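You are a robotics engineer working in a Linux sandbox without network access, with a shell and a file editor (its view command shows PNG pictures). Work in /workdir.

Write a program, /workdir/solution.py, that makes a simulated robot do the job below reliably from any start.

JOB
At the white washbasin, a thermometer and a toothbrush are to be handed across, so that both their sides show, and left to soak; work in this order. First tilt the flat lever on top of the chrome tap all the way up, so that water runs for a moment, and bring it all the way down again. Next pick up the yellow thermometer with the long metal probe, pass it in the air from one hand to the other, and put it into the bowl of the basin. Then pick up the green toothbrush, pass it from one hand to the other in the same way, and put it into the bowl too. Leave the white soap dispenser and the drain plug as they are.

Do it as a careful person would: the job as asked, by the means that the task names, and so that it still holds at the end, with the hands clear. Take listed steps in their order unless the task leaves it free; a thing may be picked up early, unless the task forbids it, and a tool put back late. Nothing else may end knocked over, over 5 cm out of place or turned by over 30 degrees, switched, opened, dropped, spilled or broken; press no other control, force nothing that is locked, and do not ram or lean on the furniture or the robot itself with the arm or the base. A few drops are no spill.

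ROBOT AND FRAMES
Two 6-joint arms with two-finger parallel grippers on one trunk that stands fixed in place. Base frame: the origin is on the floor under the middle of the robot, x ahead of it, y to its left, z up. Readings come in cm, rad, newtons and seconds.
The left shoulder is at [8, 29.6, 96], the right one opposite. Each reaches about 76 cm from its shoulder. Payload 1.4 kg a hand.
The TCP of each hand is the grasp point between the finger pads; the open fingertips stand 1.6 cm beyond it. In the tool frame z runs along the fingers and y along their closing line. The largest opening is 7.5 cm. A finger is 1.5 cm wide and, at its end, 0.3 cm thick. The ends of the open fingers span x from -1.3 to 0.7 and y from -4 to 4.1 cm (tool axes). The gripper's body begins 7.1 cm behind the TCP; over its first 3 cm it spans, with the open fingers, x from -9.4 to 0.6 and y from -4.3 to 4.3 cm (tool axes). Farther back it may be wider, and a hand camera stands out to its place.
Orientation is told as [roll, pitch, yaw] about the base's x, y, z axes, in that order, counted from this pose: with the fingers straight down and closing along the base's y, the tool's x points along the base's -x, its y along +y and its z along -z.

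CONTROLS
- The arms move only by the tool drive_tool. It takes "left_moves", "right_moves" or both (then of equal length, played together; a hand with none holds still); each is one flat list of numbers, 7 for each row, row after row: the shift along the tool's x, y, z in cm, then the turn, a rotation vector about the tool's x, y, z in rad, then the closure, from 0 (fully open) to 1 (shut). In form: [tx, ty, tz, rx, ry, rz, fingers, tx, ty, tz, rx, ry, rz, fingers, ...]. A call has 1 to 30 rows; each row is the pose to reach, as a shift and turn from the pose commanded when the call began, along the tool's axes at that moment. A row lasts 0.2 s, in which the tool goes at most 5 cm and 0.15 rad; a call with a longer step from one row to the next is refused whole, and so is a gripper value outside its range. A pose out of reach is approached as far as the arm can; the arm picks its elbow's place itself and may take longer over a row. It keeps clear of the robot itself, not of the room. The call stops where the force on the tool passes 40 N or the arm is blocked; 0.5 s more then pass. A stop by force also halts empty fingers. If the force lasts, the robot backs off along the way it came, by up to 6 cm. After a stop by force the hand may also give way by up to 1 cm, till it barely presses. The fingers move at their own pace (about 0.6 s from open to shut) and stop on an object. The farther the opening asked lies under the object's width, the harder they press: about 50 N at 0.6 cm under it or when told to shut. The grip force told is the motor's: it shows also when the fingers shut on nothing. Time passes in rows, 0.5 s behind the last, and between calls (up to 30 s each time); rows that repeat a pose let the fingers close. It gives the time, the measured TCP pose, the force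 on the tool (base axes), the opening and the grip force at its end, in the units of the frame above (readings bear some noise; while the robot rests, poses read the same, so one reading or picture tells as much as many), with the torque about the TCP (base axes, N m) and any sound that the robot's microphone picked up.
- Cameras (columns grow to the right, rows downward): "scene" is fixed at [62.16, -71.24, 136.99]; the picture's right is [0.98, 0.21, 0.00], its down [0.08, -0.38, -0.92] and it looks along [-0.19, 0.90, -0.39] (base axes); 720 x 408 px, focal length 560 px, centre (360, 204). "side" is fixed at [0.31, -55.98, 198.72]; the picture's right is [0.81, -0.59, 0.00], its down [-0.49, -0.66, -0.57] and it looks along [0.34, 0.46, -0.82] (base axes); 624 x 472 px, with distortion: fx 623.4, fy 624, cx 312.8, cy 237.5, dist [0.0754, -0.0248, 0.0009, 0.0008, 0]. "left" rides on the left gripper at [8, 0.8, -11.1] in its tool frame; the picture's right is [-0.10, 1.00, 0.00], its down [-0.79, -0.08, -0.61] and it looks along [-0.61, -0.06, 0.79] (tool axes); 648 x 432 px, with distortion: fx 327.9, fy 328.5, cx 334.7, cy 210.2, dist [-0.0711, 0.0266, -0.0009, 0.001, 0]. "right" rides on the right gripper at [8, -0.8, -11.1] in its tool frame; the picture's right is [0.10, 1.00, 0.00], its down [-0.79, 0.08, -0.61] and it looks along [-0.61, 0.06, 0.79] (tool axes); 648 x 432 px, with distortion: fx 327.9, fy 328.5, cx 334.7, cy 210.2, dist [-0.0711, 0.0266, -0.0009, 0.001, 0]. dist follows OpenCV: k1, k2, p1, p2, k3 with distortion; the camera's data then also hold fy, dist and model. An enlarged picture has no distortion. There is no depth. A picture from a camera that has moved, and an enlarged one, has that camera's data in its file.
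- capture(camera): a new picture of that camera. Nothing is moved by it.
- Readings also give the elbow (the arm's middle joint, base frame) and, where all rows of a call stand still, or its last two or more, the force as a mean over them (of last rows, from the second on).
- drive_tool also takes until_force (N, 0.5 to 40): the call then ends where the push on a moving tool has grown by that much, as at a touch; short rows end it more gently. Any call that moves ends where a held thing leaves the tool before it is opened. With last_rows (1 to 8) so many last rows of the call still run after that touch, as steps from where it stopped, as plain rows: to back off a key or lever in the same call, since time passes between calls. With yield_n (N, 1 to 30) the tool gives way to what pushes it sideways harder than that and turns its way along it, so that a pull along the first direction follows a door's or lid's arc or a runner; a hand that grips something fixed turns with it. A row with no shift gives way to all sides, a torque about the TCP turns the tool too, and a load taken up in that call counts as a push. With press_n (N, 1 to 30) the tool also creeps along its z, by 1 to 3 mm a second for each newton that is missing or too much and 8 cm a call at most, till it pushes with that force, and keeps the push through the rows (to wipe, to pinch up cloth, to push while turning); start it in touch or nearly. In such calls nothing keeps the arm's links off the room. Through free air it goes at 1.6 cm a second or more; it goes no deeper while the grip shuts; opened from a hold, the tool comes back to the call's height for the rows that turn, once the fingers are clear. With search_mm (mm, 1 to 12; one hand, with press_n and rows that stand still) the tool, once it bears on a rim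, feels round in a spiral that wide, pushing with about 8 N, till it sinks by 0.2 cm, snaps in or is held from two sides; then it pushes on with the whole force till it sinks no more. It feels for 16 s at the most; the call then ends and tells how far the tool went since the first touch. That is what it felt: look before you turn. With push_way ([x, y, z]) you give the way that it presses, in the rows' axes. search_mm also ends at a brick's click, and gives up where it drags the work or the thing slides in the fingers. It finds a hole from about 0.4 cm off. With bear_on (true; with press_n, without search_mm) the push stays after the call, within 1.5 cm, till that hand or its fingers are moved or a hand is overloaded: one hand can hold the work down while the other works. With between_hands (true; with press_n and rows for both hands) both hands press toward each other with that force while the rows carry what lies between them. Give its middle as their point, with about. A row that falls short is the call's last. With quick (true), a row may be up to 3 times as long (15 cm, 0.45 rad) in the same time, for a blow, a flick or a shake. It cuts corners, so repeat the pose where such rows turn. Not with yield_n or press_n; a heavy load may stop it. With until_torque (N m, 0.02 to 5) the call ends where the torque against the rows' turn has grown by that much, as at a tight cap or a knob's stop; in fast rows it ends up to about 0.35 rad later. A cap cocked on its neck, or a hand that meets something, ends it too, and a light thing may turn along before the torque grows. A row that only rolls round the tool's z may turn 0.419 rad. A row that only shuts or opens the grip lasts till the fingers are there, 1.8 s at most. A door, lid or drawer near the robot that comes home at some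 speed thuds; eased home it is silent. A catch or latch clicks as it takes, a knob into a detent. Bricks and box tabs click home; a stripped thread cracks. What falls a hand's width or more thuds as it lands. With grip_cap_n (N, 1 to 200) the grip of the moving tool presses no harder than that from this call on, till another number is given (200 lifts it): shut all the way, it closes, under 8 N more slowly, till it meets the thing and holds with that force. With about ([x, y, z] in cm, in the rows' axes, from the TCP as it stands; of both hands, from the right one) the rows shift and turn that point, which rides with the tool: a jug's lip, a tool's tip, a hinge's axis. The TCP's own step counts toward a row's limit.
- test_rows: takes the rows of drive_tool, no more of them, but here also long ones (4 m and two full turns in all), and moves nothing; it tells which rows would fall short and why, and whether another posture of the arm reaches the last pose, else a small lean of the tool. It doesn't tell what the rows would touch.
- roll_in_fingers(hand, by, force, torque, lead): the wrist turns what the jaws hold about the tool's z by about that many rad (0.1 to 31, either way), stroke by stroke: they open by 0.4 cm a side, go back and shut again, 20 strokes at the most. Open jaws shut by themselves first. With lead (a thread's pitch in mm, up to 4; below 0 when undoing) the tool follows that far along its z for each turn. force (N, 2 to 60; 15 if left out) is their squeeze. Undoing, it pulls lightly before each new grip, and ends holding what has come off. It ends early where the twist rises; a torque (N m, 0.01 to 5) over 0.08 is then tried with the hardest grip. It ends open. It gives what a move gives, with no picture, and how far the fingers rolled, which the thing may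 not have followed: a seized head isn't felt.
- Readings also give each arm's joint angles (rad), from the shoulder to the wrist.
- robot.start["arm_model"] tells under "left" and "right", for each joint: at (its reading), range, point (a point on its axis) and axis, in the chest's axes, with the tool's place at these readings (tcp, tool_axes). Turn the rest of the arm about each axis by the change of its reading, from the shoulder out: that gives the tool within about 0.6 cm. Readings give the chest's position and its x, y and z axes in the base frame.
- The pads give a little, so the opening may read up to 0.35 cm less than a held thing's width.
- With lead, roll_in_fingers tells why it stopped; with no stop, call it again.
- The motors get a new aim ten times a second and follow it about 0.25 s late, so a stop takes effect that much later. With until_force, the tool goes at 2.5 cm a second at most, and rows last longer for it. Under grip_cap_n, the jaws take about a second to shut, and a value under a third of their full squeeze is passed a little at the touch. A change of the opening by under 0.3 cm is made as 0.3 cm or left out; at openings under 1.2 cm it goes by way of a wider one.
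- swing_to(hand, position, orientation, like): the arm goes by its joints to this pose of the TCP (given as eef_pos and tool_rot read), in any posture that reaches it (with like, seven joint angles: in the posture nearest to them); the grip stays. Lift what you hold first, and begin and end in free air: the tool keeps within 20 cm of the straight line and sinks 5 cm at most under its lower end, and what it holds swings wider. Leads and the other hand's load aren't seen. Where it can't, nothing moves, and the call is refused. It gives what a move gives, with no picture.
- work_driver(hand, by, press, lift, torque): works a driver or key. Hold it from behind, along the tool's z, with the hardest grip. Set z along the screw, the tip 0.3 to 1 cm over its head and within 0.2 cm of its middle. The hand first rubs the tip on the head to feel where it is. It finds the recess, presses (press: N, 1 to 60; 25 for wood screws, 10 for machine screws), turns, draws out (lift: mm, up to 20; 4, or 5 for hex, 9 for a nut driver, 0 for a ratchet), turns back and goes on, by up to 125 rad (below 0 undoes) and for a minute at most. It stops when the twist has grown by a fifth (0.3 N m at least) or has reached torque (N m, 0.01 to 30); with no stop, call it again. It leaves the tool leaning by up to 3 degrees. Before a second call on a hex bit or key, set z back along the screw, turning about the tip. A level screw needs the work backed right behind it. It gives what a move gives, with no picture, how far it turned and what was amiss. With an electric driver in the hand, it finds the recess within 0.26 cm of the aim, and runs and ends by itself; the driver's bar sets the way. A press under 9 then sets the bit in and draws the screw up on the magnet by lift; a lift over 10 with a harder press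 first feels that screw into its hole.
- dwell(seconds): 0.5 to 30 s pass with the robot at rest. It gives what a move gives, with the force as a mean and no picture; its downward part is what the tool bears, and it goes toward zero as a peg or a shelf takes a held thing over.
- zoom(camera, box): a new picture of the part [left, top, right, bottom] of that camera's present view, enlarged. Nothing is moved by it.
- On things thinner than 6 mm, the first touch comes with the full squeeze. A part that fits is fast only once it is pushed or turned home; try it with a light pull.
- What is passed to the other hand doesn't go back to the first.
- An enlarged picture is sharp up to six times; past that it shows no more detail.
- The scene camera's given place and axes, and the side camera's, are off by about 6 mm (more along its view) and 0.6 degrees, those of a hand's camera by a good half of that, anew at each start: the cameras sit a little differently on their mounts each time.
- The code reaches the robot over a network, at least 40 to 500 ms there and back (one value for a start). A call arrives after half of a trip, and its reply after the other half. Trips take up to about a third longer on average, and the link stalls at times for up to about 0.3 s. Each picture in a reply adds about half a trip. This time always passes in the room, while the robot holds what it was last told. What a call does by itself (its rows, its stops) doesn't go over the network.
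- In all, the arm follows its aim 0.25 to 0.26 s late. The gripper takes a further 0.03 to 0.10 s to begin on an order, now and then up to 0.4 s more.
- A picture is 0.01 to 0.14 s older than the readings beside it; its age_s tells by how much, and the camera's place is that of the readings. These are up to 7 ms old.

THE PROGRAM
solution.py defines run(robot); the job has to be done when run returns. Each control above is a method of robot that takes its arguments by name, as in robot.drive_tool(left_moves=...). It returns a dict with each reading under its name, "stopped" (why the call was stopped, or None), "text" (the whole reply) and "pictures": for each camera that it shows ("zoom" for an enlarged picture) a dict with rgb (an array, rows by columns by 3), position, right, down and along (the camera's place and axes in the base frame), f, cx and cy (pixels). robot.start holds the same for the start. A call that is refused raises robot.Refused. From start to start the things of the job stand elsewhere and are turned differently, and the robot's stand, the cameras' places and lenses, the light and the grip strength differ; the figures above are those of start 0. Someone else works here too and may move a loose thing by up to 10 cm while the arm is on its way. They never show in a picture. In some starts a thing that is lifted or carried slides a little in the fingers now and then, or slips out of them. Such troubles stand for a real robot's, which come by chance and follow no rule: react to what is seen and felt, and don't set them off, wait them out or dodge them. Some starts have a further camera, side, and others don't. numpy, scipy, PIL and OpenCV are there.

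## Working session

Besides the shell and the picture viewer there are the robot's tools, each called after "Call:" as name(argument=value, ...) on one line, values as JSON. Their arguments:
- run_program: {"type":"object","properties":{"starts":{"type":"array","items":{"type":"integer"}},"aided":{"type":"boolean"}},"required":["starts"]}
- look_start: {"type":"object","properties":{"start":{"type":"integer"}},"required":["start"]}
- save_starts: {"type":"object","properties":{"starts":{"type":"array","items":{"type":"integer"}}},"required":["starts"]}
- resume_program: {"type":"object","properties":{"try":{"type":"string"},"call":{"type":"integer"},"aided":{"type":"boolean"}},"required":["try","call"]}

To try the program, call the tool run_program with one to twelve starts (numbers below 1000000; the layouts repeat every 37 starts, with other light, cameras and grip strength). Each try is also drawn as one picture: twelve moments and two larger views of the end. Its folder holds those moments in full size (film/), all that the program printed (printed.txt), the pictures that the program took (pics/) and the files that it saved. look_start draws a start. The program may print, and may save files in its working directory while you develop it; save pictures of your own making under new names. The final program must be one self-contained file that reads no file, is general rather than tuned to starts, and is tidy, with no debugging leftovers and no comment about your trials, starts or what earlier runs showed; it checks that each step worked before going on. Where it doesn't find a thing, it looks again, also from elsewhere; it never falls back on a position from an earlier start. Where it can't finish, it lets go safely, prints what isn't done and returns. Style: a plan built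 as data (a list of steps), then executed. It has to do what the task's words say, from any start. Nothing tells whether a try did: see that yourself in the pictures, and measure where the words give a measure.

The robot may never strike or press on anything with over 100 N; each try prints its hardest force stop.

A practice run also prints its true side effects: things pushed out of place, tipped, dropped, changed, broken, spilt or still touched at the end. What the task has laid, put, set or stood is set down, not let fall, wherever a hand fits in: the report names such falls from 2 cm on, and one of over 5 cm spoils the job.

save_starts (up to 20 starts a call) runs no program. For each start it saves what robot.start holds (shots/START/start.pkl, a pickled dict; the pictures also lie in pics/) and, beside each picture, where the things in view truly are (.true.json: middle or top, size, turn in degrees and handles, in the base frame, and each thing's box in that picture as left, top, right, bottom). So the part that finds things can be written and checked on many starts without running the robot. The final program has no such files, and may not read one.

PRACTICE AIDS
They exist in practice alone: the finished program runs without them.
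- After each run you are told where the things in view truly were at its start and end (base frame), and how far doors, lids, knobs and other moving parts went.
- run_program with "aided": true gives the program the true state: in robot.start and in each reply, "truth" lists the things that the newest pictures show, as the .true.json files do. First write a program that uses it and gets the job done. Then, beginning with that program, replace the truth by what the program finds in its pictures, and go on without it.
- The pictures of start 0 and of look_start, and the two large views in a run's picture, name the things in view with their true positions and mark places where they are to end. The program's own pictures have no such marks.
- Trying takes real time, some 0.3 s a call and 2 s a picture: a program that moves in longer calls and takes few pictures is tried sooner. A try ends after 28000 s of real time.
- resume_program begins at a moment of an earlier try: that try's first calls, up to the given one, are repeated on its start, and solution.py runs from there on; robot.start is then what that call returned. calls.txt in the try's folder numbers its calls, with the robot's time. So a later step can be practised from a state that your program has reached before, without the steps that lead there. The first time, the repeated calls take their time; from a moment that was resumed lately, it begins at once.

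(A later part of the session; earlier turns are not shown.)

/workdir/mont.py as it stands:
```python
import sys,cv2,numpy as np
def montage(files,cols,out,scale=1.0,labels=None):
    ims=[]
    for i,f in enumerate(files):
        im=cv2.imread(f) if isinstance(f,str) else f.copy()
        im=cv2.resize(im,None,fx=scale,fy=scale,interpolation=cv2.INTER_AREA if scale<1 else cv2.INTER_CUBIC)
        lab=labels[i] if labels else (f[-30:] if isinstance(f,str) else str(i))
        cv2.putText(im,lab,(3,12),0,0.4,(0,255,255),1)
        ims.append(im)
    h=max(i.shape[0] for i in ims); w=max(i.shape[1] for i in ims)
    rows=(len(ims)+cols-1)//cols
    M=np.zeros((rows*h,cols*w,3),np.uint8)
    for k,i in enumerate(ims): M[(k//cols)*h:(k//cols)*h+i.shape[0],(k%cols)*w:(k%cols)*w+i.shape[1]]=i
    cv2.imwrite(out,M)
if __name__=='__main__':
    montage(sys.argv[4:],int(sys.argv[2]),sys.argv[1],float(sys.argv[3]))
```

```bash
cd /workdir && cat runs/010_start16/dbg.txt | cut -c1-200 | head -150; cat pv.py
```

```text
STEP find_basin call 0 t 0
  look 3 right 123456 48 at [-32.46   2.21 104.99] step [0.1  2.3  1.02] [0.2 3.1 0.1]
    spot thermometer [ 2.3  7.7 86.3] 77 v0.6 err [ 0.39  0.04 -0.  ] yaw -2 tilt 2
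    spot toothbrush [-1.7 15.4 86.2] 88 v0.1 err [ 0.57 -0.   -0.44] yaw -2 tilt 0
STEP fork_lever call 3 t 4.9
  look 5 right 123567 54 at [-14.2    0.51 102.58] step [-0.46  0.06  0.2 ] [-0.6 -0.6  0.2]
STEP swing_lever up call 8 t 16.2
  lever -4.0 [-5.3  2.3  0.5]
  lever 17.9 [-2.4 -0.7 -6. ]
  lever 30.8 [-9.8  3.4 -4.5]
  lever 30.8 [-8.   2.5 -5.1]
STEP let_run 1.0 call 12 t 23.5
STEP swing_lever down call 13 t 25.1
  lever 36.7 [-2.7  0.3  0.5]
  lever 8.1 [1.1 0.  4.6]
  lever -5.2 [0.6 0.9 5.8]
  lever -5.0 [ 1.8 -0.5  5.3]
STEP leave_lever call 17 t 32.5
STEP look_over call 18 t 34.5
  look 20 right 123456 60 at [-33.61   0.25 106.15] step [ 0.31  0.21 -0.54] [-0.1 -0.2 -0.3]
    spot thermometer [ 2.3  7.6 86.3] 78 v1.1 err [ 0.37 -0.   -0.05] yaw -1 tilt 2
    spot toothbrush [-1.7 15.4 86.2] 89 v0.2 err [ 0.43 -0.01 -0.39] yaw -1 tilt 0
  look 22 left 0235 35 at [-9.91 34.98 95.84] step [ 0.09 -0.96  0.08] [ 1.4 -1.5 -3.9]
    spot toothbrush [-2.  14.8 86.3] 90 v0.4 err [ 0.09 -0.62 -0.32] yaw 0 tilt 0
  look 24 left 0123 36 at [-4.13 21.93 98.23] step [-0.06 -0.21 -0.22] [-0.  -0.3  0.5]
    spot thermometer [ 1.8  6.9 86.4] 78 v1.9 err [-0.13 -0.66  0.08] yaw -1 tilt 2
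    spot toothbrush [-2.3 14.7 86.3] 90 v0.6 err [-0.13 -0.7  -0.32] yaw -0 tilt 0
STEP pick_up thermometer call 24 t 49.4
  plan_pick 1.3s ('[-1.2  0.4  1.6] x[ 0.77 -0.09 -0.64] z[-0.62 -0.33 -0.71]', np.float64(4.8))
  look 26 left 023 23 at [ 0.17 10.13 92.31] step [ 0.31  0.03 -0.03] [-0.1 -0.2  0.4]
    spot thermometer [ 1.8  7.2 86.4] 78 v1.9 err [-0.12 -0.45 -0.02] yaw -1 tilt 2
    spot toothbrush [-2.3 14.7 86.3] 90 v0.7 err [-0.2  -0.71 -0.34] yaw -0 tilt 0
  look 28 left 023 21 at [ 0.75  8.15 89.87] step [0.07 0.06 0.07] [ 0.2  0.1 -0. ]
    spot thermometer [ 1.8  7.3 86.4] 78 v2.0 err [-0.14 -0.33  0.05] yaw -1 tilt 2
    spot toothbrush [-2.1 15.4 86.4] 90 v0.9 err [-0.01 -0.08 -0.25] yaw -0 tilt 0
  close_in left True
  take_up left False
  plan_pick 0.8s ('[-1.2  0.4  1.5] x[ 0.77 -0.09 -0.64] z[-0.62 -0.33 -0.71]', np.float64(4.2))
  look 31 left 023 26 at [ 0.02 10.18 92.4 ] step [ 0.03 -0.06 -0.02] [0. 0. 0.]
    spot thermometer [ 1.8  7.2 86.5] 78 v2.0 err [-0.08 -0.38 -0.05] yaw -1 tilt 2
    spot toothbrush [-2.3 14.8 86.3] 90 v1.1 err [-0.12 -0.61 -0.33] yaw -0 tilt 0
  look 35 left 023 23 at [ 0.73  8.02 90.04] step [-0.05  0.07  0.1 ] [-0.   0.  -0.1]
    spot thermometer [ 1.9  7.3 86.4] 78 v2.0 err [-0.07 -0.29  0.03] yaw -1 tilt 2
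    spot toothbrush [-2.  15.4 86.4] 90 v1.2 err [ 0.1  -0.08 -0.25] yaw -0 tilt 0
  close_in left True
  take_up left False
  plan_pick 1.1s ('[-1.2  0.4  1.5] x[ 0.77 -0.09 -0.64] z[-0.62 -0.33 -0.71]', np.float64(4.2))
  look 38 left 023 28 at [ 0.06 10.42 91.92] step [-0.02 -0.03 -0.01] [ 0. -0. -0.]
    spot thermometer [ 1.9  7.3 86.4] 78 v2.1 err [-0.03 -0.27  0.01] yaw -1 tilt 2
    spot toothbrush [-2.2 14.9 86.3] 90 v1.3 err [-0.04 -0.53 -0.34] yaw -0 tilt 0
  look 42 left 023 22 at [ 0.88  8.08 90.1 ] step [ 0.01 -0.15  0.05] [ 0.2  0.  -0.1]
    spot thermometer [ 2.   7.4 86.4] 79 v2.1 err [ 0.01 -0.21 -0.  ] yaw -0 tilt 2
    spot toothbrush [-2.  15.4 86.3] 90 v1.5 err [ 0.13 -0.02 -0.26] yaw 0 tilt 0
  close_in left True
  grip 44 left 0 -> 2.52 55.2 at [ 1.29  5.93 88.1 ] moved [-0.15  0.1  -0.09] F [-2.   4.7  1.9]
  take_up left True
  look 46 left 023 22 at [ 0.53  7.9  91.16] step [0.11 0.12 0.05] [-0.1 -0.   0.1]
    fit hand 0.97 [-0.13 -0.04  0.06] [ 9. -2. -3.] err [-0.05 -0.27 -0.06] yaw -1 tilt 8
STEP pass_across thermometer call 46 t 86.1
  plan_pass 1.3s ('[-18.8   6.3  95. ] x[-1.    0.06  0.04] z[-0.06 -1.   -0.03]', 28)
  look 49 left 02467 40 at [-18.87   6.97  94.08] step [ 0.02  0.05 -0.61] [-1.4  3.1 -0.6]
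    fit hand 0.96 [0.37 0.07 0.18] [-0. -1. -0.] err [0.04 0.59 0.37] yaw -1 tilt 96
  travel FAILED right [-30.    7.5  94.3] x[-0.23  0.97  0.04] z[0.97 0.23 0.  ] False
  plan_pass 1.5s ('[-18.6   5.9  94.9] x[-1.    0.04  0.04] z[-0.04 -1.   -0.04]', 28)
  look 52 left 067 33 at [-18.33   6.07  94.47] step [-0.22  0.02 -0.04] [-0.2 -0.2  0.1]
    fit hand 0.97 [ 0.04  0.   -0.01] [-1.  0. -0.] err [-0.17  0.57  0.39] yaw -1 tilt 97
  look 54 right 01267 43 at [-28.86   5.63  94.43] step [-0.47 -0.01  0.58] [ 0.  -0.5  0.2]
    fit offer 1.00 [ 0.16 -0.45 -0.72] [ 1.  2. -0.] err [-0.96 -0.05 -0.11] yaw 2 tilt 96
  look 56 right  0 at [-26.84   6.13  94.21] step [ 0.02 -0.   -0.02] [-0.  0. -0.]
    fit offer 0.85 [ 0.22 -0.47 -0.57] [ 1.  1. -0.] err [-0.72  0.25 -0.13] yaw -0 tilt 96
  look 58 right  0 at [-23.45   7.59  94.1 ] step [0. 0. 0.] [0. 0. 0.]
    fit offer 0.80 [-0.53 -0.35 -0.03] [ 4. -1.  0.] err [ 0.38  0.16 -0.07] yaw -2 tilt 96
  grip 59 right 0 -> 2.55 55.3 at [-23.34   7.48  94.07] moved [ 0.11 -0.11 -0.03] F [-1.1  0.8  0.6]
  grip 60 left 5.0 -> 5.0 0.0 at [-18.43   5.97  94.4 ] moved [-0.11 -0.05  0.16] F [-0.2  4.   2.1]
  grip 62 right 0 -> 2.55 55.5 at [-23.36   7.49  93.67] moved [-0.01  0.01 -0.31] F [-4.   1.9  1.3]
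STEP lay_in_bowl thermometer call 62 t 125.8
  look 64 right 01267 55 at [-23.6    7.31  93.82] step [-0.08  0.13 -0.3 ] [0.4 0.  0.2]
    fit hand 1.00 [ 0.2  -0.07  0.11] [ 5.  2. -1.] err [-0.18  0.1  -0.02] yaw 0 tilt 94
  plan_lay 4.6s [-25.   -5.1  76.6] x[ 0.    1.   -0.02] z[0.   0.02 1.  ]
  look 66 right 0 9 at [-24.87  -1.71  81.96] step [ 0.04 -0.    0.03] [ 0.  0. -0.]
    fit hand 0.96 [ 0.15 -0.06 -0.03] [ 2.  0. -1.] err [-0.06  0.14  0.01] yaw 1 tilt 177
  grip 70 right 4.0 -> 4.05 0.1 at [-24.62  -2.01  78.08] moved [ 0.06 -0.03 -0.09] F [ 1.3 -0.1  2. ]
  look 72 right 0 12 at [-24.83   0.74  84.08] step [-0.   -0.14 -0.04] [ 0.2 -0.  -0. ]
    spot thermometer [-24.8  -5.7  76.9] 88 v2.9 err [ 0.3  -0.43 -0.31] yaw -1 tilt 174
STEP pick_up toothbrush call 72 t 154.1
  plan_pick 0.7s ('[3.4 0.1 1.3] x[ 0.82 -0.06 -0.57] z[-0.57 -0.09 -0.81]', np.float64(3.2))
  look 75 left 023 29 at [-2.6  22.09 92.61] step [ 0.04 -0.13 -0.07] [ 0.2 -0.2  0. ]
    spot thermometer [-25.4  -5.6  77. ] 88 v3.7 err [-0.39 -0.39 -0.14] yaw -1 tilt 174
    spot toothbrush [-2.2 15.1 86.3] 90 v2.1 err [-0.13 -0.33 -0.32] yaw 0 tilt 0
  look 79 left 023 29 at [-2.29 20.16 89.94] step [-0.02  0.15  0.04] [ 0.  -0.1 -0. ]
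    spot thermometer [-25.4  -5.6  77. ] 88 v4.5 err [-0.4  -0.38 -0.14] yaw -1 tilt 174
    spot toothbrush [-2.3 15.2 86.3] 90 v2.4 err [-0.13 -0.21 -0.32] yaw -0 tilt 0
  close_in left True
  grip 81 left 0 -> 1.05 54.9 at [-2.41 18.63 87.61] moved [-0.02  0.05 -0.07] F [-0.2  1.5  3.1]
  take_up left True
  look 83 left 023 32 at [-2.51 18.82 90.44] step [0.01 0.06 0.12] [-0.1 -0.   0. ]
    fit hand 0.84 [ 0.26 -0.01  0.14] [ 1. -2. -0.] err [-0.05 -0.1  -0.08] yaw 0 tilt 1
STEP pass_across toothbrush call 83 t 174.3
  plan_pass 0.6s ('[-22.4   5.   95. ] x[-0.99  0.15  0.  ] z[-0.15 -0.99 -0.  ]', 28)
  look 86 left 067 25 at [-22.37   5.11  94.76] step [-0.03 -0.01 -0.05] [-0.1 -0.   0.2]
    fit hand 0.85 [0.36 0.01 0.14] [ 2. -1. -0.] err [-0.25  0.49  0.33] yaw -2 tilt 96
  look 88 right 012467 48 at [-26.65  -0.66  94.9 ] step [0.11 0.34 0.09] [-0.3  0.4  0.1]
    fit offer 0.96 [-0.08 -0.17 -0.99] [3. 6. 0.] err [-1.1  -0.51  0.27] yaw 4 tilt 96
  look 90 right  0 at [-23.93  -0.96  94.82] step [0. 0. 0.] [0. 0. 0.]
    fit offer 0.96 [ 0.21 -0.14 -1.23] [-0.  7. -0.] err [-1.5  -0.51  0.28] yaw 5 tilt 96
  look 92 right  0 at [-21.1    0.57  94.67] step [0. 0. 0.] [0. 0. 0.]
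    fit offer 0.97 [-0.17 -0.1  -0.73] [ 1.  6. -0.] err [-0.84 -0.39  0.31] yaw 4 tilt 96
  grip 93 right 0 -> 1.05 55.1 at [-21.11   0.59  94.6 ] moved [-0.01  0.02 -0.07] F [-3.1  2.7  1.9]
  grip 94 left 3.5 -> 3.55 0.1 at [-22.45   5.18  94.72] moved [-0.01  0.04  0.13] F [1.8 0.2 2.3]
  grip 96 right 0 -> 1.05 54.1 at [-21.02   0.62  94.65] moved [0.07 0.06 0.  ] F [-3.   2.5  0.7]
STEP lay_in_bowl toothbrush call 96 t 207.1
  look 98 right 1267 37 at [-21.03   0.23  94.32] step [-0.35 -0.32 -0.17] [-0.1 -0.  -0. ]
    fit hand 0.94 [-0.15 -0.03  0.26] [-2. -1. -1.] err [-0.45 -0.6  -0.03] yaw 3 tilt 96
  plan_lay 3.8s [-16.3   9.3  77.3] x[-0.97  0.26  0.  ] z[0. 0. 1.]
  look 101 right 025 24 at [-15.92   9.04  82.53] step [ 0.37 -0.27 -0.27] [ 0.3  0.2 -0.3]
    fit hand 0.92 [-0.17 -0.03  0.12] [-0. -0.  0.] err [-0.07  0.04  0.9 ] yaw -0 tilt 173
  grip 104 right 2.5 -> 2.55 0.2 at [-15.35   9.01  78.97] moved [-0.01  0.04 -0.19] F [ 0.3 -1.1  1.9]
  look 106 right 025 30 at [-17.57   9.85  85.11] step [0.07 0.24 0.07] [-0.   0.  -0.2]
    spot toothbrush [-15.5   9.   77.6] 165 v2.5 err [ 0.65 -0.22  0.19] yaw 0 tilt 175
STEP stand_back call 106 t 237.3
END 107 242.7
"""pv.py RUN call... : pictures with the fitted things drawn in -> v/a.png"""
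from dev import *
import sys
run=sys.argv[1]; want=[int(a) for a in sys.argv[2:]]; ims=[]; L=[]; th=the_things()
def draw(im,v,t,f,col):
    a,b,c=t.half
    for z in (-c,c): poly(im,v.pixels(carry(f,[[-a,-b,z],[a,-b,z],[a,b,z],[-a,b,z]])),col,True)
    poly(im,v.pixels(carry(f,[[a,0,0],[a+t.tail[0],0,0]])),col)
for v in devviews(run):
    if v.d['call'] not in want: continue
    im=show(v)
    for n,t in th.items():
        for o in t.outlines(v):
            for p in o[::4]: dot(im,p,(0,0,255),.4)
    if v.d.get('fit'):
        n,g,f=v.d['fit']; draw(im,v,th[n],g if f is None else f,(255,0,255) if f is None else (255,128,0))
    else:
        for n,(p,h) in v.d['things'].items():
            if p is not None: draw(im,v,th[n],p,(255,255,0))
    ims.append(im); L.append(f"{v.d['call']} {v.d['hand']}")
montage(ims,3 if len(ims)>4 else 2,'v/a.png',.85 if len(ims)>4 else 1,L)
```

```bash
cd /workdir && cat dev.py | head -60; cat t20.py; cat runs/010_start16/printed.txt | head -20; ls runs/010_start16
```

```text
import glob,pickle,os,json,time
import numpy as np
np.set_printoptions(precision=2,suppress=True,linewidth=200)
for _f in sorted(glob.glob('/workdir/src/[a-y]_*.py')): exec(compile(open(_f).read(),_f,'exec'))
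import lib
from lib import gam
from mont import montage
def picdict(png):
    p=json.load(open(png[:-4]+'.json')); p['rgb']=cv2.imread(png)[:,:,::-1].copy(); return p
def toolpose(r,h): return pose(r[h+'_eef_pos'],lib.rpy2R(r[h+'_tool_rot']))
def truebasin(s):
    F=lib.tapframe(s); return pose(F.o,F.R)
def show(view,g=.75): return gam(view.rgb[:,:,::-1].copy(),g)
def poly(im,P,col=(0,255,0),closed=False): cv2.polylines(im,[np.round(np.clip(P,-4000,4000)*8).astype(np.int32)],closed,col,1,cv2.LINE_AA,3)
def dot(im,p,col=(0,0,255),r=2): cv2.circle(im,tuple(int(x) for x in np.round(np.clip(p,-4000,4000)*8)),int(r*8),col,1,cv2.LINE_AA,3)
def devviews(run):
    LOG,V=pickle.load(open(run+'/dev.pkl','rb')); out=[]; fs=sorted(f for f in glob.glob(run+'/pics/*.png') if not os.path.basename(f).startswith('000'))
    caps=[i+1 for i,l in enumerate(LOG) if l[0] in('capture','zoom')]
    for d in V:
        f=fs[caps.index(d['call'])]; v=View(picdict(f)); v.camera=d['camera']; v.hide_hulls(gripper_hulls(d['width']),d['mount'],7); v.d=d; v.png=f; out.append(v)
    return out
from dev import *
import sys
run=sys.argv[1]; s=int(run.split('start')[1]); h=sys.argv[2]
LOG,V=pickle.load(open(run+'/dev.pkl','rb')); st=pickle.load(open(f'shots/{s%37}/start.pkl','rb')); cmd=toolpose(st,h); B=truebasin(s)[:3,:3]
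ch=Chain(st['arm_model'][h],pose(st['chest position'],np.array(st['chest axes']).T))
for i,(c,a,r,*_) in enumerate(LOG):
    if h+'_moves' in a:
        cmd=cmd@twist(np.array(a[h+'_moves'][-7:-1])); m=toolpose(r,h); q=np.array(r[h+'_joint angles'])[Chain.USED]; qc=ch.inverse(cmd,q,0,0)
        print(i+1,r['time'],len(a[h+'_moves'])//7,'m',m[:3,3]@B,'cmd-m',(cmd[:3,3]-m[:3,3])@B,(rotvec(cmd[:3,:3]@m[:3,:3].T)@B/DEG).round(1),'dq',None if qc is None else ((qc-q)*1000).round(),'F',(np.array(r[h+'_contact_force'])@B).round(1),r['stopped'] or '')
        if r['stopped']: cmd=m
calls.txt
dbg.txt
dev.pkl
film
film.png
pics
printed.txt
solution.py
```

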